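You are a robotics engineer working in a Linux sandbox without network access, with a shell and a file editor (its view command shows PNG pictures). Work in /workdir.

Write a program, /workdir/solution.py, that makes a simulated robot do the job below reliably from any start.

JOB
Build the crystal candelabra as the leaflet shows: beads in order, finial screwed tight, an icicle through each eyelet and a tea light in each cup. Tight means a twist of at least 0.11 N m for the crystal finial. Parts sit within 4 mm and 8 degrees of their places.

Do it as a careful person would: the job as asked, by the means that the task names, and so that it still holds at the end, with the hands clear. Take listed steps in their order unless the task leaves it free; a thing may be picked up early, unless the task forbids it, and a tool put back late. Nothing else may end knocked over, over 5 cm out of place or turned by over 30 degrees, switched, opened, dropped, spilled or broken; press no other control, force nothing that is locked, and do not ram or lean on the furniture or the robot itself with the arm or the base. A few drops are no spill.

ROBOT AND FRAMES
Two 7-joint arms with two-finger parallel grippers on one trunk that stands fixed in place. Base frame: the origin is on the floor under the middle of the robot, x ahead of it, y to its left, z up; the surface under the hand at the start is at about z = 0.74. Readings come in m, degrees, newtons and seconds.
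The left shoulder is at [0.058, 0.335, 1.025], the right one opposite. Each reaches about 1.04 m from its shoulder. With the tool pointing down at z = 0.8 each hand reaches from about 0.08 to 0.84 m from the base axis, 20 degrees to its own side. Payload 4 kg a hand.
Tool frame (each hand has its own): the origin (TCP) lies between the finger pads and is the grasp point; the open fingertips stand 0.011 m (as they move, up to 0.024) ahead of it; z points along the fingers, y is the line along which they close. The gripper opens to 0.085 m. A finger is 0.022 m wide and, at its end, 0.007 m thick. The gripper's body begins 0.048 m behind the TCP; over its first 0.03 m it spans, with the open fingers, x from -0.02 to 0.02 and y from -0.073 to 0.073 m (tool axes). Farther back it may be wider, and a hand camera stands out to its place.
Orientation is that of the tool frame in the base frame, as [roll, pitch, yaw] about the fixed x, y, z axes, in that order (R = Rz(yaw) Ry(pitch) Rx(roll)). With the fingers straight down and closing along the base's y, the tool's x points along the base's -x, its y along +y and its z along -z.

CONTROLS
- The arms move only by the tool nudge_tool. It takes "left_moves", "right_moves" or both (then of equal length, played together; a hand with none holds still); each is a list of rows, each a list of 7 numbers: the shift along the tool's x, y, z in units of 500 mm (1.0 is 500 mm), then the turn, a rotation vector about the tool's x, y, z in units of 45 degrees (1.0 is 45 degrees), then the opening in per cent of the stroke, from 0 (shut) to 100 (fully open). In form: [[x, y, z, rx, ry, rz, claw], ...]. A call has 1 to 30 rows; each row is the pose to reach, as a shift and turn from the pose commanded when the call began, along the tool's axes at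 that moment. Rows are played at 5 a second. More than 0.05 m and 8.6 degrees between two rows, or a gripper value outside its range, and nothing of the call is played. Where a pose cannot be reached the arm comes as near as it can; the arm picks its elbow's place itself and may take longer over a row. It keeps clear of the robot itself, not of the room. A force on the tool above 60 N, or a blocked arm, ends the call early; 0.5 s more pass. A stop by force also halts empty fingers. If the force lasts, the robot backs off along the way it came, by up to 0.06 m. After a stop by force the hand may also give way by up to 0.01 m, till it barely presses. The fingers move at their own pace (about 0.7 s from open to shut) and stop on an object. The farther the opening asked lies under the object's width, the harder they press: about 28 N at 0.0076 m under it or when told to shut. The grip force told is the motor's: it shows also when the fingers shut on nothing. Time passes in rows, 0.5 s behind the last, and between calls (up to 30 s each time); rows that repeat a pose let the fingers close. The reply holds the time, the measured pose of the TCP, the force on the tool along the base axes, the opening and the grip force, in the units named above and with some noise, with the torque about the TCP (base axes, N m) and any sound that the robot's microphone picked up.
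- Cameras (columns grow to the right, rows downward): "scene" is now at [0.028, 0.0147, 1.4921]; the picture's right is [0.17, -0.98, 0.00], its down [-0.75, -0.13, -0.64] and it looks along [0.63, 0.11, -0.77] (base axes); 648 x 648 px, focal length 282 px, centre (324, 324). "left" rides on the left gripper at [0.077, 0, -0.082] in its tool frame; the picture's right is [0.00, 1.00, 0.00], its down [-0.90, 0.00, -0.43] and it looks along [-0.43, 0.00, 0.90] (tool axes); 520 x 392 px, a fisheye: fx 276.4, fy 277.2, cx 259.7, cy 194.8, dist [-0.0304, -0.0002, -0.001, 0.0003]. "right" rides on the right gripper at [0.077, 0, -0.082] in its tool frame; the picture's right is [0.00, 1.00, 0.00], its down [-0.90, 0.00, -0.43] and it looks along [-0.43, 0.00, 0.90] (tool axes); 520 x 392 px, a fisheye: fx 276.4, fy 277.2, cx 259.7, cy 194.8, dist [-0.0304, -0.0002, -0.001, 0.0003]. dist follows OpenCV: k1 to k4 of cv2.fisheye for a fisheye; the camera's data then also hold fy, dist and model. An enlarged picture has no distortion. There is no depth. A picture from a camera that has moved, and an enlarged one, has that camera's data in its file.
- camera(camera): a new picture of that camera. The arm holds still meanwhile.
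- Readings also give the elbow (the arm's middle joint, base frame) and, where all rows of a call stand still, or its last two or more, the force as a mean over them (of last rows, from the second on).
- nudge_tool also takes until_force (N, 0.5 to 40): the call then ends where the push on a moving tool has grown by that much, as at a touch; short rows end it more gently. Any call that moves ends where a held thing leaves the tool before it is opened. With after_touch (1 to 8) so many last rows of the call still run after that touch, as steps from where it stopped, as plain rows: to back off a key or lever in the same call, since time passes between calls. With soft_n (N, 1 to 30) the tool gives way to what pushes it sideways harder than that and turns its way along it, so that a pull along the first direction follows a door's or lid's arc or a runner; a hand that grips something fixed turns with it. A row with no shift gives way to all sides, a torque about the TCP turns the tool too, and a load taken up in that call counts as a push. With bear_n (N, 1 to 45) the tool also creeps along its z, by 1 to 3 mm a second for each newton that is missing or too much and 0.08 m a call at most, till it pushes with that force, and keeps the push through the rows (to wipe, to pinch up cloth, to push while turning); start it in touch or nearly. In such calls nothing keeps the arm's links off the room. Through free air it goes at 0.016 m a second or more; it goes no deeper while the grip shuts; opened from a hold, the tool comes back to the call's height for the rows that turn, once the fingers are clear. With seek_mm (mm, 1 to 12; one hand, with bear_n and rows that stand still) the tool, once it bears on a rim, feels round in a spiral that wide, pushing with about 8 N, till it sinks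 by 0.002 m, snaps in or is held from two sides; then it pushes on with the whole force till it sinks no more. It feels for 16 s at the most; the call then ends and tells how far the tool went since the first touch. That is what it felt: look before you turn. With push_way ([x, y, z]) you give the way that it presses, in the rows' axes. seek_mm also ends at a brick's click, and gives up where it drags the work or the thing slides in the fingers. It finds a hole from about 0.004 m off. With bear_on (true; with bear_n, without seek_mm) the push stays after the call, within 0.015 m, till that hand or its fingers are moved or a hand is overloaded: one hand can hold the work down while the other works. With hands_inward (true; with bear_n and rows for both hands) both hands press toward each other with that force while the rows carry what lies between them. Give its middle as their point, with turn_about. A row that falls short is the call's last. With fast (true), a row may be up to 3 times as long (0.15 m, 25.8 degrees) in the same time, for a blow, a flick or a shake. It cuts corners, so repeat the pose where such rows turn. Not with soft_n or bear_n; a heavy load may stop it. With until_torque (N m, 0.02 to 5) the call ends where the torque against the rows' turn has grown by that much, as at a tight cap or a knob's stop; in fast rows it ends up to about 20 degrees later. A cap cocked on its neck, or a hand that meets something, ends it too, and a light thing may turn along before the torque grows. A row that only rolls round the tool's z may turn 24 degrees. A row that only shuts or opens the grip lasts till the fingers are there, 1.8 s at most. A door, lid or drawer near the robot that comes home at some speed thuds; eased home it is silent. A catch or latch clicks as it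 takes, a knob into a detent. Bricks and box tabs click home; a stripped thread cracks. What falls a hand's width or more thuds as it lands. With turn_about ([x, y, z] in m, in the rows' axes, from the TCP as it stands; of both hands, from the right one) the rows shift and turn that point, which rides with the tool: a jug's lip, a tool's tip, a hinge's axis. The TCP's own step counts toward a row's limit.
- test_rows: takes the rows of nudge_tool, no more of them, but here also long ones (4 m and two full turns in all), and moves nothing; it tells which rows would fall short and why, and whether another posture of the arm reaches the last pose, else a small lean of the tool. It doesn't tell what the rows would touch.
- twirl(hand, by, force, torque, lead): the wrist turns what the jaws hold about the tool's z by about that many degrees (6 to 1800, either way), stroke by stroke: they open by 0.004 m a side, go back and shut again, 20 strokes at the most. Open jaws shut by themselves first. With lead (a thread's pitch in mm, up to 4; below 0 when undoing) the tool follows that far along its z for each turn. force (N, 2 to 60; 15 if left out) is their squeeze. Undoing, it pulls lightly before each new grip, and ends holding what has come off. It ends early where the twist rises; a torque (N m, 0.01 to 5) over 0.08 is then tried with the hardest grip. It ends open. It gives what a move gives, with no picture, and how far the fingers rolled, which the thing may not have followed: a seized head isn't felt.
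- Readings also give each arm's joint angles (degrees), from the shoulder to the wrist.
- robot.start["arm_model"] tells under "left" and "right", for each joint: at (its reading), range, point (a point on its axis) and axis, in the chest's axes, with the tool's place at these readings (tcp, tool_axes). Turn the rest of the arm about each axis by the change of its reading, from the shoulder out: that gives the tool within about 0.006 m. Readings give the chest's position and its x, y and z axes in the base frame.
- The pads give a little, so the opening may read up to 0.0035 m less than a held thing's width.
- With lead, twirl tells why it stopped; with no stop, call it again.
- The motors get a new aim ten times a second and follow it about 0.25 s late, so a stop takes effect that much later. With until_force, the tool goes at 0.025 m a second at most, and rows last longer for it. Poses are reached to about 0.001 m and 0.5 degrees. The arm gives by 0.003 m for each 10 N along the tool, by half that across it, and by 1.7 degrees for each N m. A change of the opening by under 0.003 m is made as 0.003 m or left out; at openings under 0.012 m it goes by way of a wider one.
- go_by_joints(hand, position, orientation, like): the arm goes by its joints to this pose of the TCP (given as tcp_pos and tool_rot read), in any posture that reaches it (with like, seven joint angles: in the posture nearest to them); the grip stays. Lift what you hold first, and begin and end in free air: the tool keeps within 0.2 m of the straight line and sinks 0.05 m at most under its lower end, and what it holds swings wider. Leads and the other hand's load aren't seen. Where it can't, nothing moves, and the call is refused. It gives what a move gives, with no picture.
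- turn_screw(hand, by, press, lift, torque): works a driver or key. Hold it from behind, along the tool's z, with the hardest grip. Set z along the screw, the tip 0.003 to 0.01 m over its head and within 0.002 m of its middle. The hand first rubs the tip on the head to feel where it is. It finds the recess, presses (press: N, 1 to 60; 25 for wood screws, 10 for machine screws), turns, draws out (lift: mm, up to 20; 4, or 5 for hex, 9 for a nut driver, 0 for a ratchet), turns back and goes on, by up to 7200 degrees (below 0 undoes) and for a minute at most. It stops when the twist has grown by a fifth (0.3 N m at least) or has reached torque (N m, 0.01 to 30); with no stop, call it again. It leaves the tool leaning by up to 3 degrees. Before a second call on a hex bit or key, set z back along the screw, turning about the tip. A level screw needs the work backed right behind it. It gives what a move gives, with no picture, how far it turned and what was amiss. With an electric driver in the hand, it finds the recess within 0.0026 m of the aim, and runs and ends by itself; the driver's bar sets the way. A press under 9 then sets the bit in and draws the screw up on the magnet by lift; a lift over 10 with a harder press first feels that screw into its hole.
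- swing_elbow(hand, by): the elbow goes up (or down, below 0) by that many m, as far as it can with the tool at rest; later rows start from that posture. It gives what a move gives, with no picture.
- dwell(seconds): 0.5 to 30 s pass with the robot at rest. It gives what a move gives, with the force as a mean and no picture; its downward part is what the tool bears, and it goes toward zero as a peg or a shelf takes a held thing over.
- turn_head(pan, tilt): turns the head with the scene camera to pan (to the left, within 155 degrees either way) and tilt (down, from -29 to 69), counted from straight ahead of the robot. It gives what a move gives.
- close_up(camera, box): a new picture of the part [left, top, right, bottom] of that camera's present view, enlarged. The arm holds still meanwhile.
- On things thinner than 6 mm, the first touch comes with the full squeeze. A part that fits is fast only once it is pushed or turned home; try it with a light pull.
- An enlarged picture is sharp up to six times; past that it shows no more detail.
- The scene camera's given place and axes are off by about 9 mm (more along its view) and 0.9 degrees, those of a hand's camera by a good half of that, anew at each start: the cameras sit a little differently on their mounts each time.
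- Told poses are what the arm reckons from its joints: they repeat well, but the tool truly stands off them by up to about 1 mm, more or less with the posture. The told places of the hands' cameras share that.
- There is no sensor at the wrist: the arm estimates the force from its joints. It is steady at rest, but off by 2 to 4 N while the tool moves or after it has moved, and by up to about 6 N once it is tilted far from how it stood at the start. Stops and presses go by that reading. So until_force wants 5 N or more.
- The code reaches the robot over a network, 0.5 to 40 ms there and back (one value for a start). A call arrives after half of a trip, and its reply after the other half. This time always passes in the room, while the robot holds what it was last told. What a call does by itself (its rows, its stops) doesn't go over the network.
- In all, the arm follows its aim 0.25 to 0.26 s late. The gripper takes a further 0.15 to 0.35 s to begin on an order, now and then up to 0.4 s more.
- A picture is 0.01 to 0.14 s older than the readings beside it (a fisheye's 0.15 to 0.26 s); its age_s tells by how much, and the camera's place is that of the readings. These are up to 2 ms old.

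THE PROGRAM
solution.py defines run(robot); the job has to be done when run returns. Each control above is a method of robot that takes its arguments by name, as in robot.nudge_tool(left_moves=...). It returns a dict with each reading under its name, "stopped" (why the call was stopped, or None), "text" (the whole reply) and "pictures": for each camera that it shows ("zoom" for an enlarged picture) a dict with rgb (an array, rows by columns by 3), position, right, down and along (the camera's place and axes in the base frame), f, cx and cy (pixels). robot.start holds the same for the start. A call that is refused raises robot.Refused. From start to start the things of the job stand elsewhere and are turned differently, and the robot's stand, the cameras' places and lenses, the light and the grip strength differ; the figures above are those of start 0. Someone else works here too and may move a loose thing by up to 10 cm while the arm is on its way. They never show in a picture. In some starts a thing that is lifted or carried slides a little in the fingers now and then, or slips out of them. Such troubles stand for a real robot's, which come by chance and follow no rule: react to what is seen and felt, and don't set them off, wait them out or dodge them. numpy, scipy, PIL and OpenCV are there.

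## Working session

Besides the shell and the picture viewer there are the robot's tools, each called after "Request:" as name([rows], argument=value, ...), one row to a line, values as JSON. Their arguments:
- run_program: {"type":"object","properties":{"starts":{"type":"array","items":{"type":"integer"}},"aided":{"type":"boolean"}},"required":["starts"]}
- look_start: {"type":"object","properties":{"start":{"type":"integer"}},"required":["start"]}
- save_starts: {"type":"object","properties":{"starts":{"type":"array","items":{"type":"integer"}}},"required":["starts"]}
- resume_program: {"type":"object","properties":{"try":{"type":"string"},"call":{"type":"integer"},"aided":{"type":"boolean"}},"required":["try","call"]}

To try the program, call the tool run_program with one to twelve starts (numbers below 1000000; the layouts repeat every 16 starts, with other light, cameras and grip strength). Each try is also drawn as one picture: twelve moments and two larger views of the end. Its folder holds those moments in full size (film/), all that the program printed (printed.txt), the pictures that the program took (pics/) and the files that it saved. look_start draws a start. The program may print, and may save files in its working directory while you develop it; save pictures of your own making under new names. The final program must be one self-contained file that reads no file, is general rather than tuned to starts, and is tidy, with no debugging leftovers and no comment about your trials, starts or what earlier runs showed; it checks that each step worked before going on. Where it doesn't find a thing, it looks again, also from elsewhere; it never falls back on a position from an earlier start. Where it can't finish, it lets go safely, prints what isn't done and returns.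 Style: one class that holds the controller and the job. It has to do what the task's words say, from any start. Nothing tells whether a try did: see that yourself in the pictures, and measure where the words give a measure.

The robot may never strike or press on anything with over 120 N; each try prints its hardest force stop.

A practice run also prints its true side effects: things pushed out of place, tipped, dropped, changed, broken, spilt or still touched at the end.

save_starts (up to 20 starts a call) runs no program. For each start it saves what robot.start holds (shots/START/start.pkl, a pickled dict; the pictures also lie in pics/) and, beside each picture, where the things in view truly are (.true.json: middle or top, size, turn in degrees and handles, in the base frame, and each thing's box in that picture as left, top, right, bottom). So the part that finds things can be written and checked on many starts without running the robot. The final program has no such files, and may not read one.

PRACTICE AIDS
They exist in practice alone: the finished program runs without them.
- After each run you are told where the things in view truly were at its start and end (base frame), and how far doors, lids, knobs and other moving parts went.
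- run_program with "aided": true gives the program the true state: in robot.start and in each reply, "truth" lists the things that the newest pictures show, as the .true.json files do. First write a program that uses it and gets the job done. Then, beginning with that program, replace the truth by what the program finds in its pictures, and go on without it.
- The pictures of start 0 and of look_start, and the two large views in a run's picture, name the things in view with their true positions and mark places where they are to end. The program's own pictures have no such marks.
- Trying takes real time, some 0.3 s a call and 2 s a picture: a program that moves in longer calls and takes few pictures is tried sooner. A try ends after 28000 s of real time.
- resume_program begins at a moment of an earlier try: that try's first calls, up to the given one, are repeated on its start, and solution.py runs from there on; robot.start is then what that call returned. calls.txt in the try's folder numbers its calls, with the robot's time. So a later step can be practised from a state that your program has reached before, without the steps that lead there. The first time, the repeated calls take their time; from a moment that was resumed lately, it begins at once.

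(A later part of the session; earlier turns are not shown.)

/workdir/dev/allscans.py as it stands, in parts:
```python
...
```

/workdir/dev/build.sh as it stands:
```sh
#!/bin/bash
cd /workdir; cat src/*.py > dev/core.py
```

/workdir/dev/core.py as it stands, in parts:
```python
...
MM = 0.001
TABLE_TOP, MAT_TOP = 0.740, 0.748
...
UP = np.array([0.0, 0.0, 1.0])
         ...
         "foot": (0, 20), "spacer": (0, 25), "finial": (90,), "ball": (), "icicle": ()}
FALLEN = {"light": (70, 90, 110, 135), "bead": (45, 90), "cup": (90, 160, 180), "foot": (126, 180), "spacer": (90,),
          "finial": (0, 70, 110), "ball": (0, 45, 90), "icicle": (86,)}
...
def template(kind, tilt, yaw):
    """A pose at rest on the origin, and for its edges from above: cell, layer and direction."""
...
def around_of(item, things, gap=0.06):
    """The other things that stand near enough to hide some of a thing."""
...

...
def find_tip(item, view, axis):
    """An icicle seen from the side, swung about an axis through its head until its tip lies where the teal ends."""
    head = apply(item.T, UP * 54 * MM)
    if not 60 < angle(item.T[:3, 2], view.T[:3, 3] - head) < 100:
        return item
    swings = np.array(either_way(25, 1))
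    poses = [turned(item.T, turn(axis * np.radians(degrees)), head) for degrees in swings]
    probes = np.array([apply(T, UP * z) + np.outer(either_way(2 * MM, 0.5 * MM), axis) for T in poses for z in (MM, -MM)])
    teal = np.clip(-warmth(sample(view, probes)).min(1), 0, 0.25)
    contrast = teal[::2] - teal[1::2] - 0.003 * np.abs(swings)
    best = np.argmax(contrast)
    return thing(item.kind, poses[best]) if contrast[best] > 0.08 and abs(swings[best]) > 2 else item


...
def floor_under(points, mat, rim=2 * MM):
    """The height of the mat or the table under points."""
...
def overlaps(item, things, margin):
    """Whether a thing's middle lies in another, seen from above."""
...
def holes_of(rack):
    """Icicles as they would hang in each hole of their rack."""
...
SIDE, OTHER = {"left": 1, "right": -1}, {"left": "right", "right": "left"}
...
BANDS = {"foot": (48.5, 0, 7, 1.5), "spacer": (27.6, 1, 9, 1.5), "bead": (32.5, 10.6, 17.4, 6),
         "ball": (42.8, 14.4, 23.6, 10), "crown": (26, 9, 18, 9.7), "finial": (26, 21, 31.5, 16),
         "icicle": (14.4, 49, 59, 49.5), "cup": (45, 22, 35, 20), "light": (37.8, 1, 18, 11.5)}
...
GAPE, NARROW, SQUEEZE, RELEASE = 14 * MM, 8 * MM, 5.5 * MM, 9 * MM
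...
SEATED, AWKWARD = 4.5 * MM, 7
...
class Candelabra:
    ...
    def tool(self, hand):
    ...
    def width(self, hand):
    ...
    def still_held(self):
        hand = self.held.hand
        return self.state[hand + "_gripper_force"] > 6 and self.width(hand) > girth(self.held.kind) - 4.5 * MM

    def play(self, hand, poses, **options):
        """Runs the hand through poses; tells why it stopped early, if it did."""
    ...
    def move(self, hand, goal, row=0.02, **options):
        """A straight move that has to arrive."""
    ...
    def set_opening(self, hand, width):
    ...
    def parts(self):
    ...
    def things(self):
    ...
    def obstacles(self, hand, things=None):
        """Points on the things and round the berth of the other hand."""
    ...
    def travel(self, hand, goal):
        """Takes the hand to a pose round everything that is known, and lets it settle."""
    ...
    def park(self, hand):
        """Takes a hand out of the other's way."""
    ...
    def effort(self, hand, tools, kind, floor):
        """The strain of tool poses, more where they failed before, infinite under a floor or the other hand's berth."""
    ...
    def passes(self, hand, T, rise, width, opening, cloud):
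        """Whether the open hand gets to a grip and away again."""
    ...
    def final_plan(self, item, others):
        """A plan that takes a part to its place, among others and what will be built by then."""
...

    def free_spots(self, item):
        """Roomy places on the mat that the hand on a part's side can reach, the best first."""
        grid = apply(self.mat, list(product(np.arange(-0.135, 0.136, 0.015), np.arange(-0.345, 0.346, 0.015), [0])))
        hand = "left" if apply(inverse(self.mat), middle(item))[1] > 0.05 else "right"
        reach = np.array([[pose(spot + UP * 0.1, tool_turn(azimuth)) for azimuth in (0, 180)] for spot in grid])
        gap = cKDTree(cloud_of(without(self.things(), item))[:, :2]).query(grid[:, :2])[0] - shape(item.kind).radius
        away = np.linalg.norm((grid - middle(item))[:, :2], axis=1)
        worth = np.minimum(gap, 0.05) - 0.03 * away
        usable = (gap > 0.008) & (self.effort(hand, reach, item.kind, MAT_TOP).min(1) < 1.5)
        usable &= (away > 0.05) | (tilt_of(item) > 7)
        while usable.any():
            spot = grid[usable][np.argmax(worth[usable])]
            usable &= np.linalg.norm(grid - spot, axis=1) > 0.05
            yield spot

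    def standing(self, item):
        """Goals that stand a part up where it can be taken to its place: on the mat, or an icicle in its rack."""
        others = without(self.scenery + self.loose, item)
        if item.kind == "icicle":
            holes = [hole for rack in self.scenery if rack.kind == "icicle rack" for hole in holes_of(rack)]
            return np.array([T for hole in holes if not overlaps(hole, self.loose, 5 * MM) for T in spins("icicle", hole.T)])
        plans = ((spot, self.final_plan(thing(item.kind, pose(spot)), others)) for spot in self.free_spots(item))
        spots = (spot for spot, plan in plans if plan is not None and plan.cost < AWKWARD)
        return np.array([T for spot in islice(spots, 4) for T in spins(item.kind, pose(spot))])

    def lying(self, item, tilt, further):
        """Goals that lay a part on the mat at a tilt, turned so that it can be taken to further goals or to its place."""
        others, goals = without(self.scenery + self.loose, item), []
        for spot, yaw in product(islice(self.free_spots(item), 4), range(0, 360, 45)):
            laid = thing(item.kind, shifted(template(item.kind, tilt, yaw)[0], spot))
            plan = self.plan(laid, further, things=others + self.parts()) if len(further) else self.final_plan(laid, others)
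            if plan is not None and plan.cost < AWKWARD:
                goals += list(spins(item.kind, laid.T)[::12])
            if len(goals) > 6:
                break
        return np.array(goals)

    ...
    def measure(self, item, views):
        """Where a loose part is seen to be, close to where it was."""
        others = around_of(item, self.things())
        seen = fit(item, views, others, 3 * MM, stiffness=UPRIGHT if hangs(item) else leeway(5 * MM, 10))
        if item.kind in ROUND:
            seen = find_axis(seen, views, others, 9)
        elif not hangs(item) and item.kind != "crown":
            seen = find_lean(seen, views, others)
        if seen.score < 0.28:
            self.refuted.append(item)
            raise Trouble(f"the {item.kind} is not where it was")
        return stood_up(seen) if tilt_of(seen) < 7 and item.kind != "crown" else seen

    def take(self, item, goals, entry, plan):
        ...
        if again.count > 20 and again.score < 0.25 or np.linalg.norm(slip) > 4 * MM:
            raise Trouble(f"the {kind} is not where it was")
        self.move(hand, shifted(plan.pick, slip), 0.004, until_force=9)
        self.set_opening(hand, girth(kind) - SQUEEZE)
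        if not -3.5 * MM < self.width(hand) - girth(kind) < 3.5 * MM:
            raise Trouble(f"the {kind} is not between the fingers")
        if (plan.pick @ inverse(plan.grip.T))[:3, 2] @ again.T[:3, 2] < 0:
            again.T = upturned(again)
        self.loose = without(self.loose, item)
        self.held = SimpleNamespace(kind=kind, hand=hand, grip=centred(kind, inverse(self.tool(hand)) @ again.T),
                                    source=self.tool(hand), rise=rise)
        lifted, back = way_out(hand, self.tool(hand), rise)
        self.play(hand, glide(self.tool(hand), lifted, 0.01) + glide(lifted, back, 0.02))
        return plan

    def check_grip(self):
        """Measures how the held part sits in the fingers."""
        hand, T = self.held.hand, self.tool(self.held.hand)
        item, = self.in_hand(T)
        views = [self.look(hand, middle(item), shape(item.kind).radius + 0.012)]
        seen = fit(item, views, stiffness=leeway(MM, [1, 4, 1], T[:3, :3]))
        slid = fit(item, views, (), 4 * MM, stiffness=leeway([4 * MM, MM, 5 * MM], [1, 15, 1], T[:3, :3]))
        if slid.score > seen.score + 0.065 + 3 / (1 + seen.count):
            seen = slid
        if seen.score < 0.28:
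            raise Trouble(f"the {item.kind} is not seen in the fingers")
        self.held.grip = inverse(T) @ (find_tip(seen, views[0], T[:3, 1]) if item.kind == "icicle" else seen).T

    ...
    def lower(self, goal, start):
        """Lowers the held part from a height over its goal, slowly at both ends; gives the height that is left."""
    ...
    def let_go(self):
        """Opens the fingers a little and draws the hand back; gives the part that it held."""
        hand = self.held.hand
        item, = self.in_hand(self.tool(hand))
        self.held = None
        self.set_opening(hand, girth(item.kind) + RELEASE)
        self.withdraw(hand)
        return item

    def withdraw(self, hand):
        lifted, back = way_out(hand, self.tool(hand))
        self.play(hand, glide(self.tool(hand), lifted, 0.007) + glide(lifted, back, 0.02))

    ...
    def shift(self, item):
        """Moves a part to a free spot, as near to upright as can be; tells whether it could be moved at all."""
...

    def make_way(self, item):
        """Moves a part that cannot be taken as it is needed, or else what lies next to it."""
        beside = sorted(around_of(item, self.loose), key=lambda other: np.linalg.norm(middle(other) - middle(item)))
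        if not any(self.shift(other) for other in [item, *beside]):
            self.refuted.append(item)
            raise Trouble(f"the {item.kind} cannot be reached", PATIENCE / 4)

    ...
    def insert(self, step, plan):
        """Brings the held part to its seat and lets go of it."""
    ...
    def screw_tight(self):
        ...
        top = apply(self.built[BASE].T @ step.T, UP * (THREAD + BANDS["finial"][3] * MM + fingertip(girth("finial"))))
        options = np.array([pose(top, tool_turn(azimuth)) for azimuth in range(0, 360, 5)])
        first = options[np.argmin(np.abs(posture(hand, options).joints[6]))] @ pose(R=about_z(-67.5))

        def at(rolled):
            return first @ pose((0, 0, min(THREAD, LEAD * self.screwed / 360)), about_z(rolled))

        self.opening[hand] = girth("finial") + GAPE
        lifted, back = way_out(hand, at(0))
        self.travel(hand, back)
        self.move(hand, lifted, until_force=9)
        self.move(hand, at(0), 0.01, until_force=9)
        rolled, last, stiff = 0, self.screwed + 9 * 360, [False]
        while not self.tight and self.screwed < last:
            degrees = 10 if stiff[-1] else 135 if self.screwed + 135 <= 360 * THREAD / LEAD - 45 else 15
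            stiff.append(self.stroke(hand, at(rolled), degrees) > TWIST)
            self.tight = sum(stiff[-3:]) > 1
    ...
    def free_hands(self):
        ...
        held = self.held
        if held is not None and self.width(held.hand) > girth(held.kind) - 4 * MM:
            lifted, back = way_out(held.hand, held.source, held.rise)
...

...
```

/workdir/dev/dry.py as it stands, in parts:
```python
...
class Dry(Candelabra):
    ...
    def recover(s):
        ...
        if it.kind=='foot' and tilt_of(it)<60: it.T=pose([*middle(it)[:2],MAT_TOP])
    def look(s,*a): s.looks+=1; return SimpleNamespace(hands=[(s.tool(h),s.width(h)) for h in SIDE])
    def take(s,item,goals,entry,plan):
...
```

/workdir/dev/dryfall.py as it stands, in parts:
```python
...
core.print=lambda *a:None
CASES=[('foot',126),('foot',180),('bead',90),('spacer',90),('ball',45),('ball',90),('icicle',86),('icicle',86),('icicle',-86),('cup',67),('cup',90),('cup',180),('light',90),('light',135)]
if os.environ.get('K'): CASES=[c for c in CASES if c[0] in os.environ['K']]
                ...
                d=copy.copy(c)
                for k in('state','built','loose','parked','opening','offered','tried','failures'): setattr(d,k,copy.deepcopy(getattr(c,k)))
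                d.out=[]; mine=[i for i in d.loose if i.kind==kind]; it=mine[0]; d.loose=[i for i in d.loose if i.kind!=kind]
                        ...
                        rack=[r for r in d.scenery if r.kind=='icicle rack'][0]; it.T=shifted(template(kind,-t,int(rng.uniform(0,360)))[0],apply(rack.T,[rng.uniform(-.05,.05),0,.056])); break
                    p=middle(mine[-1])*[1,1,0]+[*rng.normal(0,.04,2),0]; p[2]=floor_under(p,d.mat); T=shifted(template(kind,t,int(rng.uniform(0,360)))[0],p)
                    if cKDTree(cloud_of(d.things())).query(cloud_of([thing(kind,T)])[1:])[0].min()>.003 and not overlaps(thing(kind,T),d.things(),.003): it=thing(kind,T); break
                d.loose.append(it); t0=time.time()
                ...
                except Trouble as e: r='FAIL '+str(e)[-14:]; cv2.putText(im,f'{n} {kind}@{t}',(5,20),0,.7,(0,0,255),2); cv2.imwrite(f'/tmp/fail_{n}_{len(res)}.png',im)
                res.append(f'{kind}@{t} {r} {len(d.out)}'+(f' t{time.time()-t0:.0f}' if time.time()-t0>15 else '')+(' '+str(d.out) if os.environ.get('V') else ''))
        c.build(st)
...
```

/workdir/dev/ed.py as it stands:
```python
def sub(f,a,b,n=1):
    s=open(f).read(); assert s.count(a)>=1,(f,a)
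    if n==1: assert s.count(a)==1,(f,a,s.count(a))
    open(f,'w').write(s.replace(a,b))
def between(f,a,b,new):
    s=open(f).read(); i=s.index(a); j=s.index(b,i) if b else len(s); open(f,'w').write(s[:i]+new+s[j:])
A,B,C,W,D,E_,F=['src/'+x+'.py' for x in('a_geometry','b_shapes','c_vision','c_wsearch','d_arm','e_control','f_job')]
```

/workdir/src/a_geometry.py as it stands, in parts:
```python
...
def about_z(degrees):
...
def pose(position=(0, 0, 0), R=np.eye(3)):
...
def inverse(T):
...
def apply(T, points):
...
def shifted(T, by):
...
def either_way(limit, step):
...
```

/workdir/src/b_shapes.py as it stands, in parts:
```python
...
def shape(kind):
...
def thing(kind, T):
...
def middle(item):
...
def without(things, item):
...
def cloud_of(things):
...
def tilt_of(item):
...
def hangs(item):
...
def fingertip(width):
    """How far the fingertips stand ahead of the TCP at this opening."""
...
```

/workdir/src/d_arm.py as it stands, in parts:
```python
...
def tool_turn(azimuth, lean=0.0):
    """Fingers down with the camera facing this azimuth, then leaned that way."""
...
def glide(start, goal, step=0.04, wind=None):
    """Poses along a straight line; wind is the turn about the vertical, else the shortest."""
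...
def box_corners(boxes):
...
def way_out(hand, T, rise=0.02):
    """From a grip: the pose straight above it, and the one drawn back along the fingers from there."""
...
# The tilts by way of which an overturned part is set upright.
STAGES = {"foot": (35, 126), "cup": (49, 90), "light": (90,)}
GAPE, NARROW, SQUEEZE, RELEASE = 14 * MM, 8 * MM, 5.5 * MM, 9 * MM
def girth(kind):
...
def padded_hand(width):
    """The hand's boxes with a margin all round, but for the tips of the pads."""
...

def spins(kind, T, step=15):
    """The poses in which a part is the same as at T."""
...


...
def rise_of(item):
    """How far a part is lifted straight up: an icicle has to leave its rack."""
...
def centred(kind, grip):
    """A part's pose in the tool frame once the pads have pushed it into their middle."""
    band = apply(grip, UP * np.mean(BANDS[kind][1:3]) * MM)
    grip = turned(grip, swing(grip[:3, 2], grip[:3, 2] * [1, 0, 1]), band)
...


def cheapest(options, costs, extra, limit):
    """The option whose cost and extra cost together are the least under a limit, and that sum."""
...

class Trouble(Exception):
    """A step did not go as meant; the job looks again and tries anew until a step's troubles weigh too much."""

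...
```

```bash
cd /workdir && (timeout 570 python dev/allscans.py 022_start42:2 022_start42:3 022_start42:4 022_start36:4 022_start32:2 022_start32:3 022_start41:2 022_start33:2 022_start43:3 018_start3:2 018_start3:5 021_start26:2 019_start13:2 018_start12:2 018_start12:3 > o1.txt 2>&1 & timeout 570 python dev/allscans.py 022_start{32,33,36,41,42,43}:1 021_start{19,21,22,24,26,29}:1 019_start{12,13,14,15,3,5}:1 018_start{2,7,9}:1 > o2.txt 2>&1; wait); cat o1.txt o2.txt
```

```text
022_start42:2 19 ba80 be71 cr79 cu81 cu75 cu74 cu68 fi62@87 li90@17 li90@22 li82@24 li74 sp81 sp52@91 
022_start42:3 20 ba75 be74 cr82 cu76 cu75 cu75 cu74 fi63@90 li92@25 li90@18 li88@22 li74 sp77 sp56@91 
022_start42:4 19 ba72 be73 cr78 cu76 cu76 cu75 cu68 fi64@89 li89@22 li86@18 li85@25 li71 sp79 sp52@85 
022_start36:4 20 ba67 be82 cr77 cu78 cu77 cu76 cu73 fi66@85 li84@23 li71@18 li66 li64 sp49@69 
022_start32:2 10 ba76 be82 cr74 cu88 cu83 cu80 cu71 fi73@88 li74@15 li69 li67 li66 sp75 sp70@89 
022_start32:3 14 cu86 cu86 cu81 cu62@51 fi82@89 li80@15 li71 li68 li64 
022_start41:2 9 ba63 be84 be85 cr80 cu83 cu82 cu81 cu77 fi80@88 li93@25 li79 li78 li74 sp83 sp73 
022_start33:2 7 ba83 be87 be85 cr77 cu82@50 cu80 cu79 cu77 fi74@89 fo78 li84@18 li84@21 li80 li77 sp83 sp73 
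022_start43:3 14 cu72 cu69@67 cu61@50 cu60@44 ic71 ic85 ic63 ic77@81 li83@17 li72 li66 li64 
018_start3:2 7 ba82 be84 be84 cr81 cu85 cu82 cu80 cu80@49 fi84@89 li88@20 li84@19 li79 li71 sp75 sp73 
018_start3:5 7 ba83 be85 cr81 cu86 cu83 cu81 cu79@49 fi85@89 li90@20 li85@18 li81 li71 sp73@8 sp75 
021_start26:2 8 ba81 be82 be73 cr73 cu84 cu83 cu77 cu76 fi68@88 fo79 li82@22 li82@17 li81@26 li69 sp86 sp71 
019_start13:2 10 ba75 be86 cr77 cu80 cu80 cu79 cu75 fi85@92 li81@17 li78 li74 li72 sp75 sp74 {'bead': 1}
018_start12:2 9 be86 cr80 cu77 cu76 cu76 cu76 fi77@90 li93@24 li75 li68 li67 
018_start12:3 8 be87 cr82 cu84 cu81 cu79 cu74 fi82@90 li88@24 li77 li77 li70 
022_start32:1 33 ba81 be88 be85 cr75 cu89 cu88 cu81 cu72 fi80@88 fo83@19 li75@15 li71 li70 li69 sp86 sp73 
022_start33:1 18 ba85 be86 be84 cr79 cu82@49 cu80 cu78 cu77 fi81@93 fo78 li85@21 li84@18 li72 li70 sp81 sp75 
022_start36:1 31 ba66 be83 be80 cr76 cu82 cu81 cu78 cu69 fi67@86 fo83 li84@23 li76@17 li65 li62 sp79 sp74 
022_start41:1 16 ba65 be83 be74 cr80 cu85 cu81 cu78 cu76 fi76@88 fo79 li87@25 li83 li73 li73 sp79 sp72 
022_start42:1 40 ba78 be75 be74 cr79 cu78 cu76 cu74 cu71 fi65@89 fo76 li90@22 li88@18 li87@25 li70 sp78 sp66@8 
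022_start43:1 30 ba82 be79 be70 cr79 cu75 cu65@50 cu62@67 cu62@43 fi77@93 fo70 li87@18 li71 li69 li61 sp74 sp71@21 
021_start19:1 31 ba76 be85 be69 cr82 cu84 cu84 cu80 cu69@52 fi80@92 fo79 li90@18 li89@19 li83 li61 sp74 sp73 
021_start21:1 32 ba85 be86 be76 cr80 cu84 cu81 cu73 cu72@50 fi77@87 fo81 li91@22 li67 li67 li62 sp76 sp74 
021_start22:1 27 ba59 be79 be78 cr81 cu79 cu78 cu76 cu68@35 fi69@86 fo80 li92@18 li90@16 li86@25 li76 sp80 sp78 
021_start24:1 9 ba76 be88 be68@87 cr79 cu86 cu80 cu79 cu78 fi76@88 fo83 li81@16 li77 li77 li71 sp80 sp78@20 
021_start26:1 18 ba80 be78 be77 cr74 cu85 cu80 cu76 cu76 fi71@88 fo81 li82@22 li79@25 li75@18 li71 sp84 sp73 
021_start29:1 9 ba80 be87 be82 cr83 cu80 cu80 cu80 cu78 fi88@94 fo75 li90@17 li78 li75 li72 sp75 sp74 
019_start12:1 42 ba79 be81 be76 cr81 cu78 cu75 cu74 cu72 fi75@87 fo69 li91@24 li79 li72 li61 sp79 sp68 
019_start13:1 10 ba79 be87 be84 cr80 cu81 cu80 cu78 cu76 fi86@92 fo82 li83@17 li70 li69 li67 sp82 sp74 
019_start14:1 32 ba60 be79 be78 cr76 cu76 cu75 cu72 cu72 fi71@89 fo80 li74 li72@21 li70 li68 sp75@28 
019_start15:1 48 ba75 be73 be72 cr82 cu76 cu74 cu69 cu60@50 fi75@89 fo77 li93@23 li82 li74 li58 sp74 sp72@32 
019_start3:1 12 ba81 be88 be82 cr82 cu85@49 cu84 cu84 cu81 fi82@92 fo82 li94@19 li89@18 li83 li67 sp77 sp75 
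019_start5:1 47 ba83 be83 be65 cr74 cu79 cu74 cu71 cu67@49 fi78@87 fo70 li87@22 li67 li66 li60 sp71 sp68 
018_start2:1 9 ba85 be91 be85 cr79 cu84 cu84 cu83 cu77 fi79@89 fo85 li96@22 li84 li76 li65 sp85 sp77 
018_start7:1 13 ba63 be85 be82 cr74 cu82 cu80 cu77 cu76 fi83@89 fo85 li81@19 li78@14 li68 li67 sp80 sp77 
018_start9:1 11 ba64 be89 be78 cr82 cu85 cu82 cu78 cu77 fi79@88 fo83 li94@24 li77 li71 li68 sp78 sp78 
```

```bash
cd /workdir && rm -f /tmp/fail_*; (K=icicle timeout 570 python dev/dryfall.py 0 1 2 3 4 5 6 7 > o1.txt 2>&1 & K=icicle timeout 570 python dev/dryfall.py 8 9 10 11 12 13 14 15 > o2.txt 2>&1; wait); cat o1.txt o2.txt | sed 's/icicle//g'
```

```text
0 @86 FAIL not be reached 0 | @86 ok 2 | @-86 ok 2
1 @86 FAIL not be reached 0 | @86 ok 2 | @-86 FAIL not be reached 0
2 @86 ok 2 | @86 FAIL not be reached 0 | @-86 ok 2
3 @86 ok 3 | @86 FAIL not be reached 0 | @-86 ok 2
4 @86 FAIL not be reached 0 | @86 FAIL not be reached 0 | @-86 ok 2
5 @86 FAIL not be reached 0 | @86 ok 1 | @-86 ok 2
6 @86 ok 2 | @86 ok 2 | @-86 ok 2
7 @86 FAIL not be reached 0 | @86 ok 2 | @-86 ok 2
8 @86 FAIL not be reached 0 | @86 ok 2 | @-86 ok 2
9 @86 FAIL not be reached 0 | @86 ok 2 | @-86 FAIL not be reached 0
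10 @86 FAIL not be reached 0 | @86 FAIL not be reached 0 | @-86 FAIL not be reached 2
11 @86 FAIL not be reached 0 | @86 FAIL not be reached 0 | @-86 ok 2
12 @86 ok 1 | @86 FAIL not be reached 0 | @-86 ok 2
13 @86 FAIL not be reached 0 | @86 FAIL not be reached 0 | @-86 FAIL not be reached 0
14 @86 FAIL not be reached 0 | @86 ok 2 | @-86 ok 2
15 @86 ok 2 | @86 FAIL not be reached 0 | @-86 ok 2
```

```bash
cd /workdir && python - <<'E'
import sys; sys.path.insert(0,'dev')
from ed import *
sub(D,'''def spins(kind''','''def band_of(kind):
    return UP * np.mean(BANDS[kind][1:3]) * MM


def rough_grips(item):
    """Tool poses that have a part between the fingers, however it lies, and its width at each."""
    points, heart, found = cloud_of([item])[1:], apply(item.T, band_of(item.kind)), []
    for azimuth, lean, aside in product(range(0, 360, 10), either_way(48, 12), either_way(6 * MM, 6 * MM)):
        R = tool_turn(azimuth, lean)
        x, y, _ = ((points - heart) @ R).T
        y, tip = y[np.abs(x - aside) < 14 * MM], fingertip(girth(item.kind))
        T = pose(heart + R @ [aside, (y.min() + y.max()) / 2, 5 * MM - tip], R)
        lowest = apply(T, [[-11 * MM, 0, tip], [11 * MM, 0, tip]])[:, 2].min()
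        if (lift := max(0.0, points[:, 2].min() + 2 * MM - lowest)) < 6 * MM:
            found.append((shifted(T, UP * lift), round(np.ptp(y), 3)))
    return map(np.array, zip(*found))


def spins(kind''')
sub(D,"band = apply(grip, UP * np.mean(BANDS[kind][1:3]) * MM)","band = apply(grip, band_of(kind))")
sub(W,'head = apply(item.T, UP * 54 * MM)','head = apply(item.T, band_of("icicle"))')
sub(E_,"self.width(hand) > girth(self.held.kind) - 4.5 * MM","self.width(hand) > self.held.width - 4.5 * MM")
sub(F,"self.width(held.hand) > girth(held.kind) - 4 * MM","self.width(held.hand) > held.width - 4 * MM")
sub(F,"self.set_opening(hand, girth(item.kind) + RELEASE)","self.set_opening(hand, max(girth(item.kind), self.width(hand) - 2 * MM) + RELEASE)")
between(F,'''        self.loose = without(self.loose, item)
        self.held = Simple''','''    def check_grip''','''        self.lift(hand, item, centred(kind, inverse(self.tool(hand)) @ again.T), girth(kind))
        return plan

    def lift(self, hand, item, grip, width):
        """Takes up the part that the fingers have shut on."""
        self.loose = without(self.loose, item)
        self.held = SimpleNamespace(kind=item.kind, hand=hand, grip=grip, width=width, source=self.tool(hand),
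                                    rise=rise_of(item))
        lifted, back = way_out(hand, self.tool(hand), self.held.rise)
        self.play(hand, glide(self.tool(hand), lifted, 0.01) + glide(lifted, back, 0.02))

''')
between(F,'''    def make_way''','''            self.refuted.append(item)
            raise Trouble(f"the {item.kind} cannot''','''    def rough_plan(self, item):
        """The cheapest way to get the fingers round a part and bring it to a free spot as it lies, or None."""
        (picks, widths), spots = rough_grips(item), list(islice(self.free_spots(item), 4))
        foot = np.r_[middle(item)[:2], cloud_of([item])[1:, 2].min()]
        moves = np.array([pose(spot, about_z(yaw)) @ pose(-foot) for spot in spots for yaw in range(0, 360, 30)])
        best = SimpleNamespace(cost=np.inf)
        for hand in SIDE if spots else ():
            cloud = self.obstacles(hand, without(self.things(), item))
            costs = self.effort(hand, picks, item.kind, TABLE_TOP) + widths / 0.03
            i, cost = cheapest(range(len(picks)), costs, lambda i: barred(
                self.passes(hand, picks[i], 0.02, widths[i], RELEASE, cloud)), best.cost)
            if i is not None:
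                costs = cost + self.effort(hand, moves @ picks[i], item.kind, MAT_TOP) + np.linspace(0, 1, len(moves))
                place, cost = cheapest(moves @ picks[i], costs, lambda T: barred(
                    self.passes(hand, T, 0.02, widths[i], GAPE, cloud)), best.cost)
                if place is not None:
                    best = SimpleNamespace(cost=cost, hand=hand, pick=picks[i], place=place, width=widths[i])
        return best if best.cost < np.inf else None

    def pull_out(self, item):
        """Takes a part in any way that the fingers fit round it, lays it down in the open and looks how it lies."""
        plan = self.rough_plan(item)
        if plan is None:
            return False
        hand = plan.hand
        self.park(OTHER[hand])
        self.tried.append(plan.pick)
        self.opening[hand] = plan.width + RELEASE
        self.come_over(hand, plan.pick)
        self.move(hand, plan.pick, 0.004, until_force=9)
        self.set_opening(hand, min(plan.width, girth(item.kind)) - 2 * SQUEEZE)
        self.lift(hand, item, inverse(self.tool(hand)) @ item.T, self.opening[hand] + 6 * MM)
        self.come_over(hand, plan.place)
        self.lower(plan.place, 0.016)
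        self.loose.append(self.let_go())
        self.recover()
        return True

    def make_way(self, item):
        """Moves a part that cannot be taken as it is needed, or else what lies next to it."""
        def shift_beside(gap):
            beside = around_of(item, self.loose, gap)
            return any(map(self.shift, sorted(beside, key=lambda other: np.linalg.norm(middle(other) - middle(item)))))

        if not (self.shift(item) or shift_beside(0.03) or not hangs(item) and self.pull_out(item) or shift_beside(0.06)):
''')
sub(F,'''    def withdraw(self, hand):''','''    def come_over(self, hand, T):
        lifted, back = way_out(hand, T)
        self.travel(hand, back)
        self.move(hand, lifted, until_force=9)

    def withdraw(self, hand):''')
sub(F,'''        lifted, back = way_out(hand, at(0))
        self.travel(hand, back)
        self.move(hand, lifted, until_force=9)
''','''        self.come_over(hand, at(0))
''')
sub(D,'''class Trouble''','''def barred(free):
    return 0.0 if free else np.inf


class Trouble''')
sub(F,"barred(","cost_unless(",0); sub(D,"def barred(free):\n    return 0.0 if free else np.inf","def cost_unless(possible):\n    return 0.0 if possible else np.inf")
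s=open('dev/dry.py').read()
s=s.replace("    def look(s,*a):","    def pull_out(s,it):\n        s.grasp=None; s.still_held=lambda:True; r=super().pull_out(it); del s.still_held; s.out+=['PULL']*r; return r\n    def look(s,*a):"); open('dev/dry.py','w').write(s)
s=open('dev/dryfall.py').read()
s=s.replace("p=middle(mine[-1])*[1,1,0]","p=(apply(d.built[st.host].T,st.T[:3,3]) if os.environ.get('SEAT') else middle(mine[-1]))*[1,1,0]").replace("{len(d.out)}'","{len(d.out)}'+'P'*d.out.count('PULL')").replace("'tried','failures'","'tried','failures','refuted'")
s=s.replace("p[2]=floor_under(p,d.mat);","on=np.abs(apply(inverse(d.built[0].T),p)[:2]).max()<.05; p[2]=floor_under(p,d.mat)+.0125*on;").replace("if cKDTree(cloud_of(d.things())).query(cloud_of([thing(kind,T)])[1:])[0].min()>.003 and not overlaps(thing(kind,T),d.things(),.003):","if cKDTree(cloud_of(d.things())).query(cloud_of([thing(kind,shifted(T,UP*.004*on))])[1:])[0].min()>.003 and (on or not overlaps(thing(kind,T),d.things(),.003)):")
open('dev/dryfall.py','w').write(s)
E
bash dev/build.sh; rm -f /tmp/fail_*; (K=icicle timeout 570 python dev/dryfall.py 0 1 2 3 4 5 7 8 9 10 11 13 > o1.txt 2>&1 & SEAT=1 timeout 570 python dev/dryfall.py 8 9 10 11 12 13 14 15 > o2.txt 2>&1; wait); cat o1.txt o2.txt | sed 's/icicle/ic/g; s/ not be reached//g'
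```

```text
0 ic@86 FAIL 0 | ic@86 ok 2 | ic@-86 ok 2
1 ic@86 ok 3P | ic@86 ok 2 | ic@-86 ok 3P
2 ic@86 ok 2 | ic@86 ok 2P | ic@-86 ok 2
3 ic@86 ok 3 | ic@86 ok 3P | ic@-86 ok 2
4 ic@86 FAIL 0 | ic@86 FAIL d be picked up 6PPPPPP t26 | ic@-86 ok 2
5 ic@86 FAIL 0 | ic@86 ok 1 | ic@-86 ok 2
7 ic@86 FAIL 0 | ic@86 ok 2 | ic@-86 ok 2
8 ic@86 ok 2P | ic@86 ok 2 | ic@-86 ok 2
9 ic@86 ok 3P | ic@86 ok 2 | ic@-86 ok 3P
10 ic@86 ok 2P | ic@86 FAIL 0 | ic@-86 ok 3P
11 ic@86 ok 3P | ic@86 ok 3P | ic@-86 ok 2
13 ic@86 ok 3P | ic@86 ok 3P | ic@-86 ok 3P
8 foot@126 ok 3 | foot@180 ok 3 | bead@90 ok 1 | spacer@90 ok 2 | ball@45 ok 1 | ball@90 ok 2 | ic@86 FAIL 0 | ic@86 FAIL 0 | ic@-86 ok 3P | cup@67 ok 2 | cup@90 FAIL 0 | cup@180 FAIL 0 | light@90 FAIL 0 | light@135 ok 3
9 foot@126 ok 4P | foot@180 ok 3 | bead@90 ok 2 | spacer@90 ok 2 | ball@45 ok 1 | ball@90 ok 1 | ic@86 FAIL 0 | ic@86 FAIL 0 | ic@-86 ok 2 | cup@67 FAIL 0 | cup@90 ok 2 | cup@180 FAIL 0 | light@90 ok 3P | light@135 FAIL 0
10 foot@126 ok 2 | foot@180 ok 4P | bead@90 ok 2 | spacer@90 ok 1 | ball@45 ok 1 | ball@90 ok 1 | ic@86 FAIL 0 | ic@86 FAIL 0 | ic@-86 ok 1 | cup@67 FAIL 0 | cup@90 FAIL 0 | cup@180 FAIL 1P | light@90 FAIL 0 | light@135 FAIL 0
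11 foot@126 ok 3 | foot@180 ok 3 | bead@90 ok 2P | spacer@90 ok 1 | ball@45 ok 2P | ball@90 ok 2 | ic@86 FAIL 0 | ic@86 FAIL 2 t21 | ic@-86 ok 2 | cup@67 ok 1 | cup@90 ok 3 | cup@180 ok 3 | light@90 ok 3P | light@135 ok 3P
12 foot@126 ok 3 | foot@180 ok 3 | bead@90 ok 2 | spacer@90 ok 1 | ball@45 ok 2P | ball@90 ok 1 | ic@86 ok 1 | ic@86 FAIL 0 | ic@-86 ok 3P | cup@67 FAIL 0 | cup@90 FAIL 0 | cup@180 ok 3 | light@90 ok 3P | light@135 FAIL 0
13 foot@126 FAIL the right hand 0 | foot@180 ok 4P | bead@90 ok 2P | spacer@90 ok 2 | ball@45 ok 1 | ball@90 ok 2 | ic@86 FAIL 0 | ic@86 ok 2P | ic@-86 ok 2P | cup@67 ok 3P | cup@90 FAIL 0 | cup@180 FAIL 0 | light@90 FAIL 0 | light@135 ok 4P
14 foot@126 ok 2 | foot@180 ok 3 | bead@90 ok 1 | spacer@90 ok 2 | ball@45 ok 1 | ball@90 ok 2 | ic@86 FAIL 0 | ic@86 FAIL 0 | ic@-86 ok 2 | cup@67 ok 2 | cup@90 ok 2 | cup@180 ok 3 | light@90 ok 2P | light@135 ok 3P
15 foot@126 FAIL d be picked up 6PPPPP | foot@180 ok 3 | bead@90 ok 2P | spacer@90 ok 1 | ball@45 ok 2 | ball@90 ok 2 | ic@86 ok 2 | ic@86 FAIL 0 | ic@-86 ok 2P | cup@67 ok 3 | cup@90 ok 2P | cup@180 FAIL 0 | light@90 ok 1 | light@135 ok 4P
```

```bash
cd /workdir && cat dev/fails.py; ls /tmp/fail_* | tr '\n' ' '; python - <<'E'
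import cv2,numpy as np
f=['4_1','0_0','4_0','5_0','7_0','10_1','15_0','13_0','11_7','9_9']
I=[cv2.imread(f'/tmp/fail_{x}.png')[:, 60:840] for x in f]
cv2.imwrite('/workdir/m.jpg',cv2.resize(np.vstack([np.hstack(I[i:i+2]) for i in range(0,10,2)]),None,fx=.85,fy=.85,interpolation=cv2.INTER_AREA))
E
```

```text
import cv2,glob,numpy as np
L=[cv2.imread(f) for f in sorted(glob.glob('/tmp/fail_*.png'))][:8]
L+= [L[0]*0+255]*(len(L)%2)
cv2.imwrite('m.jpg',np.vstack([np.hstack(L[i:i+2]) for i in range(0,len(L),2)]))
/tmp/fail_0_0.png /tmp/fail_10_1.png /tmp/fail_10_10.png /tmp/fail_10_11.png /tmp/fail_10_12.png /tmp/fail_10_13.png /tmp/fail_10_6.png /tmp/fail_10_7.png /tmp/fail_10_9.png /tmp/fail_11_6.png /tmp/fail_11_7.png /tmp/fail_12_10.png /tmp/fail_12_13.png /tmp/fail_12_7.png /tmp/fail_12_9.png /tmp/fail_13_0.png /tmp/fail_13_10.png /tmp/fail_13_11.png /tmp/fail_13_12.png /tmp/fail_13_6.png /tmp/fail_14_6.png /tmp/fail_14_7.png /tmp/fail_15_0.png /tmp/fail_15_11.png /tmp/fail_15_7.png /tmp/fail_4_0.png /tmp/fail_4_1.png /tmp/fail_5_0.png /tmp/fail_7_0.png /tmp/fail_8_10.png /tmp/fail_8_11.png /tmp/fail_8_12.png /tmp/fail_8_6.png /tmp/fail_8_7.png /tmp/fail_9_11.png /tmp/fail_9_13.png /tmp/fail_9_6.png /tmp/fail_9_7.png /tmp/fail_9_9.png 
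```

View /workdir/m.jpg

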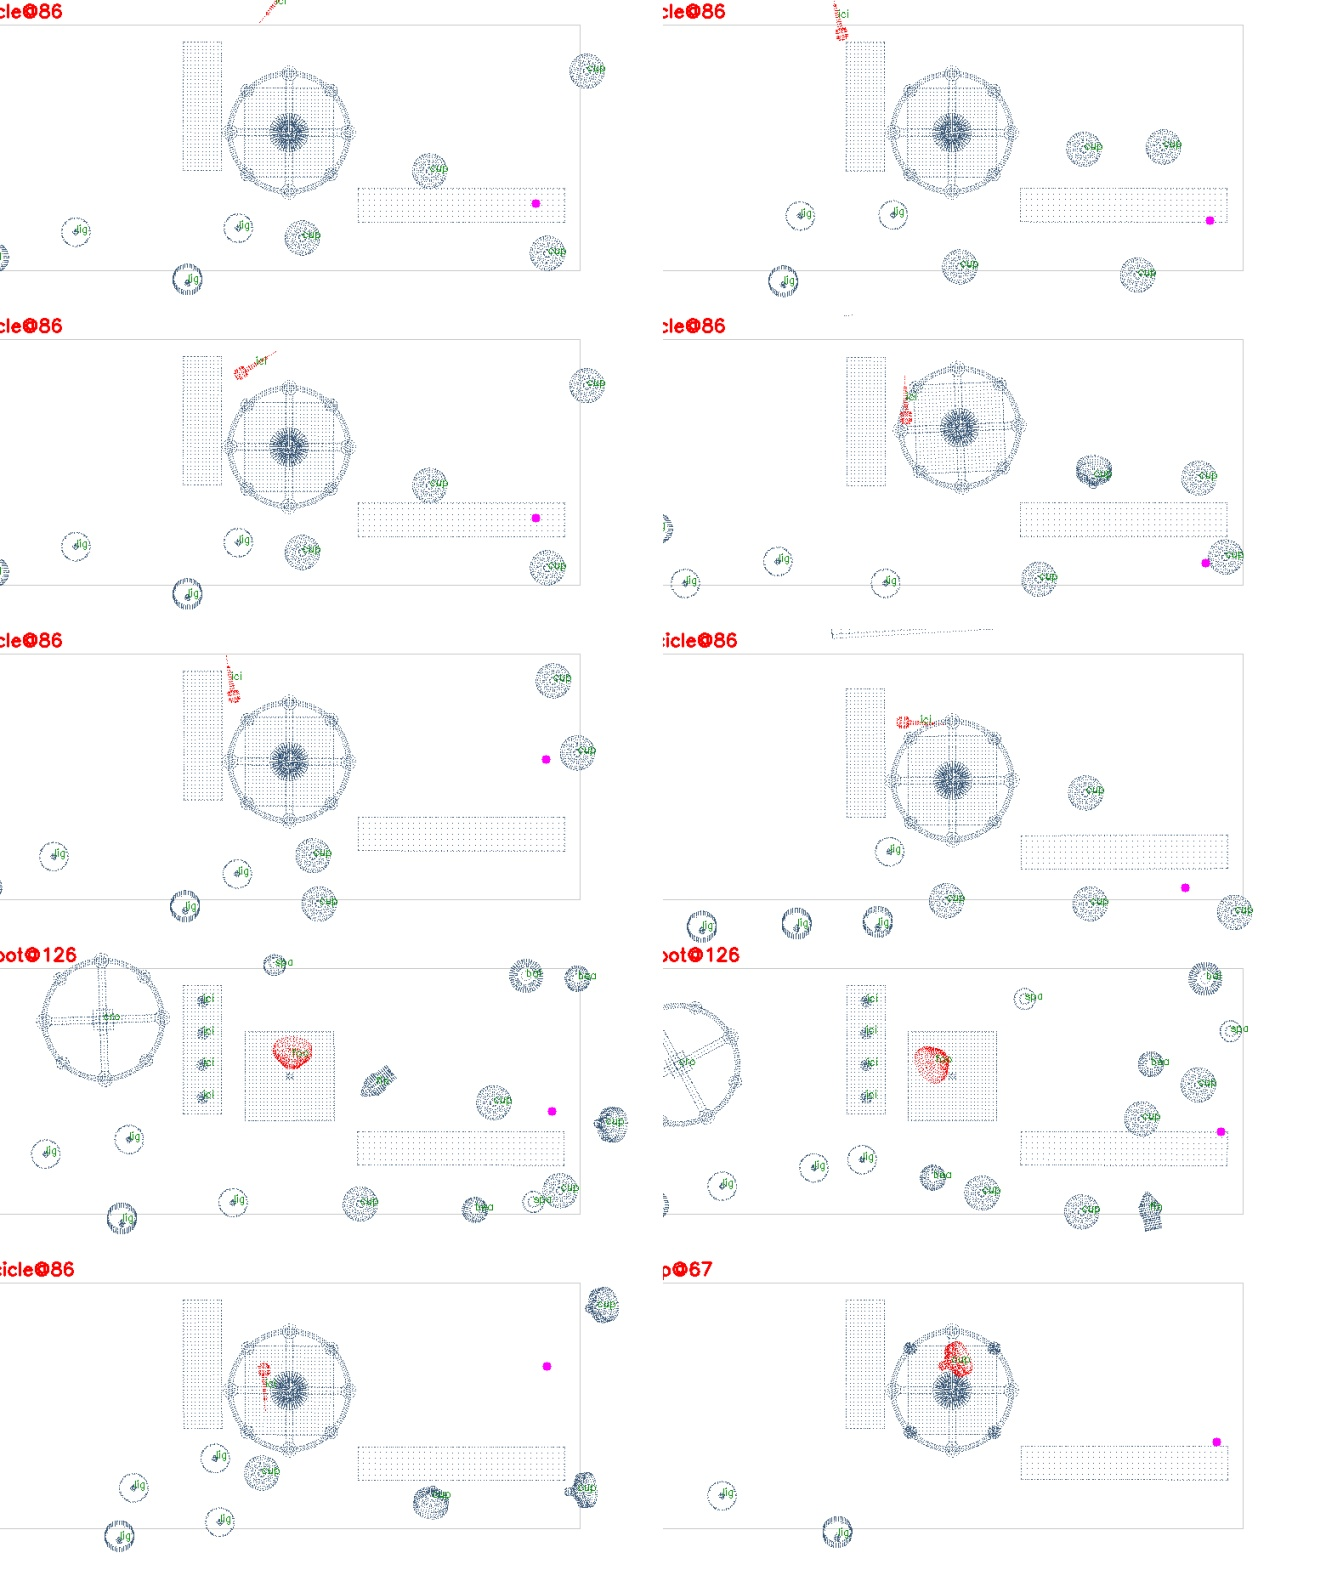

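```bash
cd /workdir && python - <<'E'
import sys; sys.path.insert(0,'dev')
from ed import *
between(D,'''    points, heart, found = cloud_of''','''def spins(kind''','''    points, found = cloud_of([item])[1:], []
    hearts = [apply(item.T, band_of(item.kind))] + [middle(item)] * (item.kind == "icicle")
    for heart, azimuth, lean, twist in product(hearts, range(0, 360, 12), either_way(48, 12), either_way(30, 30)):
        R = tool_turn(azimuth, lean) @ about_z(twist)
        x, y, _ = ((points - heart) @ R).T
        for aside in either_way(6 * MM, 6 * MM):
            low, high = np.percentile(y[np.abs(x - aside) < 14 * MM], [0, 100])
            width = round(high - low, 3)
            T = pose(heart + R @ [aside, (low + high) / 2, 5 * MM - fingertip(width)], R)
            lift = points[:, 2].min() + 2 * MM - apply(T, box_corners(padded_hand(width + RELEASE)[:2]))[:, 2].min()
            if lift < 6 * MM:
                found.append((shifted(T, UP * max(0.0, lift)), width))
    return map(np.array, zip(*found))


''')
between(F,'''    def free_spots''','''    def standing''','''    def free_spots(self, item):
        """Roomy places on the mat, the best first, that the hand on the side of a part or of its rack can reach."""
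        grid = apply(self.mat, list(product(np.arange(-0.135, 0.136, 0.015), np.arange(-0.345, 0.346, 0.015), [0])))
        home = self.icicle_rack() if item.kind == "icicle" else item
        hand = "left" if apply(inverse(self.mat), middle(home))[1] > 0.05 else "right"
        reach = np.array([[pose(spot + UP * 0.1, tool_turn(azimuth)) for azimuth in (0, 180)] for spot in grid])
        gap = cKDTree(cloud_of(without(self.things(), item))[:, :2]).query(grid[:, :2])[0] - shape(item.kind).radius
        worth = np.minimum(gap, 0.05) - 0.03 * np.linalg.norm((grid - middle(home))[:, :2], axis=1)
        usable = (gap > 0.008) & (self.effort(hand, reach, item.kind, MAT_TOP).min(1) < 1.5)
        usable &= (np.linalg.norm((grid - middle(item))[:, :2], axis=1) > 0.05) | (tilt_of(item) > 7)
        while usable.any():
            spot = grid[usable][np.argmax(worth[usable])]
            usable &= np.linalg.norm(grid - spot, axis=1) > 0.05
            yield spot

    def icicle_rack(self):
        return next(item for item in self.scenery if item.kind == "icicle rack")

''')
sub(F,'''            holes = [hole for rack in self.scenery if rack.kind == "icicle rack" for hole in holes_of(rack)]
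            return np.array([T for hole in holes if not overlaps(hole, self.loose, 5 * MM) for T in spins("icicle", hole.T)])''','''            holes = [hole for hole in holes_of(self.icicle_rack()) if not overlaps(hole, self.loose, 5 * MM)]
            return np.array([T for hole in holes for T in spins("icicle", hole.T)])''')
sub(F,"product(islice(self.free_spots(item), 4), range(0, 360, 45))","product(islice(self.free_spots(item), 10), range(0, 360, 45))")
E
bash dev/build.sh; rm -f /tmp/fail_*; (K=icicle timeout 570 python dev/dryfall.py 0 4 5 7 10 > o1.txt 2>&1; timeout 300 python dev/dryfall.py 1 2 3 >> o1.txt 2>&1 ) & (V=1 K=foot SEAT=1 timeout 570 python dev/dryfall.py 13 15 > o2.txt 2>&1; timeout 500 python dev/dry.py {0..15} | grep -c "PULL\|TROUBLE" >> o2.txt) ; wait; cat o1.txt o2.txt | sed 's/icicle/ic/g; s/ not be reached//g'
```

```text
0 ic@86 ok 3P | ic@86 ok 2 | ic@-86 ok 2
4 ic@86 ok 2P | ic@86 ok 2 | ic@-86 ok 2
5 ic@86 FAIL 0 | ic@86 ok 1 | ic@-86 ok 2
7 ic@86 FAIL 0 | ic@86 ok 2 | ic@-86 ok 2
10 ic@86 ok 3P | ic@86 FAIL 0 | ic@-86 ok 3P
1 foot@126 ok 3 | foot@180 ok 3 | bead@90 ok 1 | spacer@90 ok 2 | ball@45 ok 1 | ball@90 ok 1 | ic@86 FAIL 0 | ic@86 ok 2 | ic@-86 ok 3P | cup@67 ok 1 | cup@90 ok 2 | cup@180 ok 3 | light@90 ok 1 | light@135 ok 2
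2 foot@126 ok 3 | foot@180 ok 3 | bead@90 ok 1 | spacer@90 ok 1 | ball@45 ok 1 | ball@90 ok 1 | ic@86 ok 2P | ic@86 ok 3P | ic@-86 ok 2 | cup@67 ok 2 | cup@90 ok 1 | cup@180 FAIL 1P | light@90 ok 2 | light@135 ok 2
3 foot@126 FAIL d be picked up 6PPPP | foot@180 ok 6 | bead@90 ok 1 | spacer@90 ok 2 | ball@45 ok 1 | ball@90 ok 2 | ic@86 FAIL 0 | ic@86 ok 3P | ic@-86 ok 2 | cup@67 ok 1 | cup@90 ok 2 | cup@180 FAIL 1P | light@90 ok 2 | light@135 ok 2
13 foot@126 ok 3P ['PULL', '>foot@126:r-75(51,40) 5.8', 'foot:r-45(45,45) 5.6'] | foot@180 ok 4P ['PULL', '>foot@180:r135(45,9) 3.9', '>foot@126:r-75(51,40) 6.5', 'foot:r-45(45,45) 5.6']
15 foot@126 FAIL d be picked up 6PPPPP ['>foot@126:r-135(14,9) 3.2', 'PULL', 'PULL', 'PULL', 'PULL', 'PULL'] | foot@180 ok 3 ['>foot@180:r135(45,9) 4.1', '>foot@126:r-75(51,40) 5.8', 'foot:r-45(45,45) 5.6']
0
```

```bash
cd /workdir && python - <<'E'
import sys; sys.path.insert(0,'dev')
from ed import *
sub(D,'"foot": (35, 126)','"foot": (48, 128)'); sub(W,'"foot": (126, 180)','"foot": (128, 180)')
between(F,'''        for spot, yaw in product(islice(self.free_spots(item), 10)''','''        return np.array(goals)''','''        for spot in islice(self.free_spots(item), 10):
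            for yaw in range(0, 360, 45):
                laid = thing(item.kind, shifted(template(item.kind, tilt, yaw)[0], spot))
                plan = self.plan(laid, further, things=others + self.parts()) if len(further) else self.final_plan(laid, others)
                if plan is not None and plan.cost < AWKWARD:
                    goals += list(spins(item.kind, laid.T)[::12])
            if len(goals) > 16:
                break
''')
E
sed -i "s/('foot',126)/('foot',128)/" dev/dryfall.py; bash dev/build.sh; rm -f /tmp/fail_*; (K=foot,cup,light timeout 570 python dev/dryfall.py 2 3 4 5 6 7 8 > o1.txt 2>&1 ) & (K=foot,cup,light timeout 570 python dev/dryfall.py 9 10 11 12 13 14 15 > o2.txt 2>&1) ; wait; cat o1.txt o2.txt | sed 's/icicle/ic/g; s/ not be reached//g'
```

```text
2 foot@128 ok 3 | foot@180 ok 3 | cup@67 ok 1 | cup@90 ok 2 | cup@180 ok 3 | light@90 ok 2 | light@135 ok 2
3 foot@128 ok 3 | foot@180 ok 3 | cup@67 ok 1 | cup@90 ok 3 | cup@180 ok 3 | light@90 ok 1 | light@135 ok 2
4 foot@128 ok 3 | foot@180 ok 3 | cup@67 ok 2 | cup@90 ok 2 | cup@180 ok 3 | light@90 ok 1 | light@135 ok 2
5 foot@128 ok 2 | foot@180 ok 3 | cup@67 ok 1 | cup@90 ok 2 | cup@180 ok 3 | light@90 ok 2 | light@135 ok 2
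6 foot@128 ok 2 | foot@180 ok 3 | cup@67 ok 1 | cup@90 ok 1 | cup@180 ok 3 | light@90 ok 1 | light@135 ok 2
7 foot@128 ok 2 | foot@180 ok 3 | cup@67 ok 1 | cup@90 ok 1 | cup@180 ok 3 | light@90 ok 2 | light@135 ok 2
8 foot@128 ok 2 | foot@180 ok 3 | cup@67 ok 1 | cup@90 ok 2 | cup@180 ok 3 | light@90 ok 1 | light@135 ok 2
9 foot@128 ok 3P | foot@180 ok 3 | cup@67 ok 1 | cup@90 ok 2 | cup@180 ok 3 | light@90 ok 1 | light@135 ok 2
10 foot@128 ok 2 | foot@180 ok 3 | cup@67 ok 2 | cup@90 ok 2 | cup@180 ok 3 | light@90 ok 2 | light@135 ok 3
11 foot@128 ok 3 | foot@180 ok 3 | cup@67 ok 1 | cup@90 ok 1 | cup@180 ok 3 | light@90 ok 2 | light@135 ok 2
12 foot@128 ok 3 | foot@180 ok 4P | cup@67 ok 1 | cup@90 ok 2 | cup@180 ok 3 | light@90 ok 2 | light@135 ok 2
13 foot@128 ok 3 | foot@180 ok 3 | cup@67 ok 1 | cup@90 ok 2 | cup@180 ok 3 | light@90 ok 1 | light@135 ok 2
14 foot@128 ok 2 | foot@180 ok 3 | cup@67 ok 1 | cup@90 ok 1 | cup@180 ok 3 | light@90 ok 2 | light@135 ok 2
15 foot@128 ok 2 | foot@180 ok 3 | cup@67 ok 2 | cup@90 ok 2 | cup@180 ok 3 | light@90 ok 2 | light@135 ok 2
```

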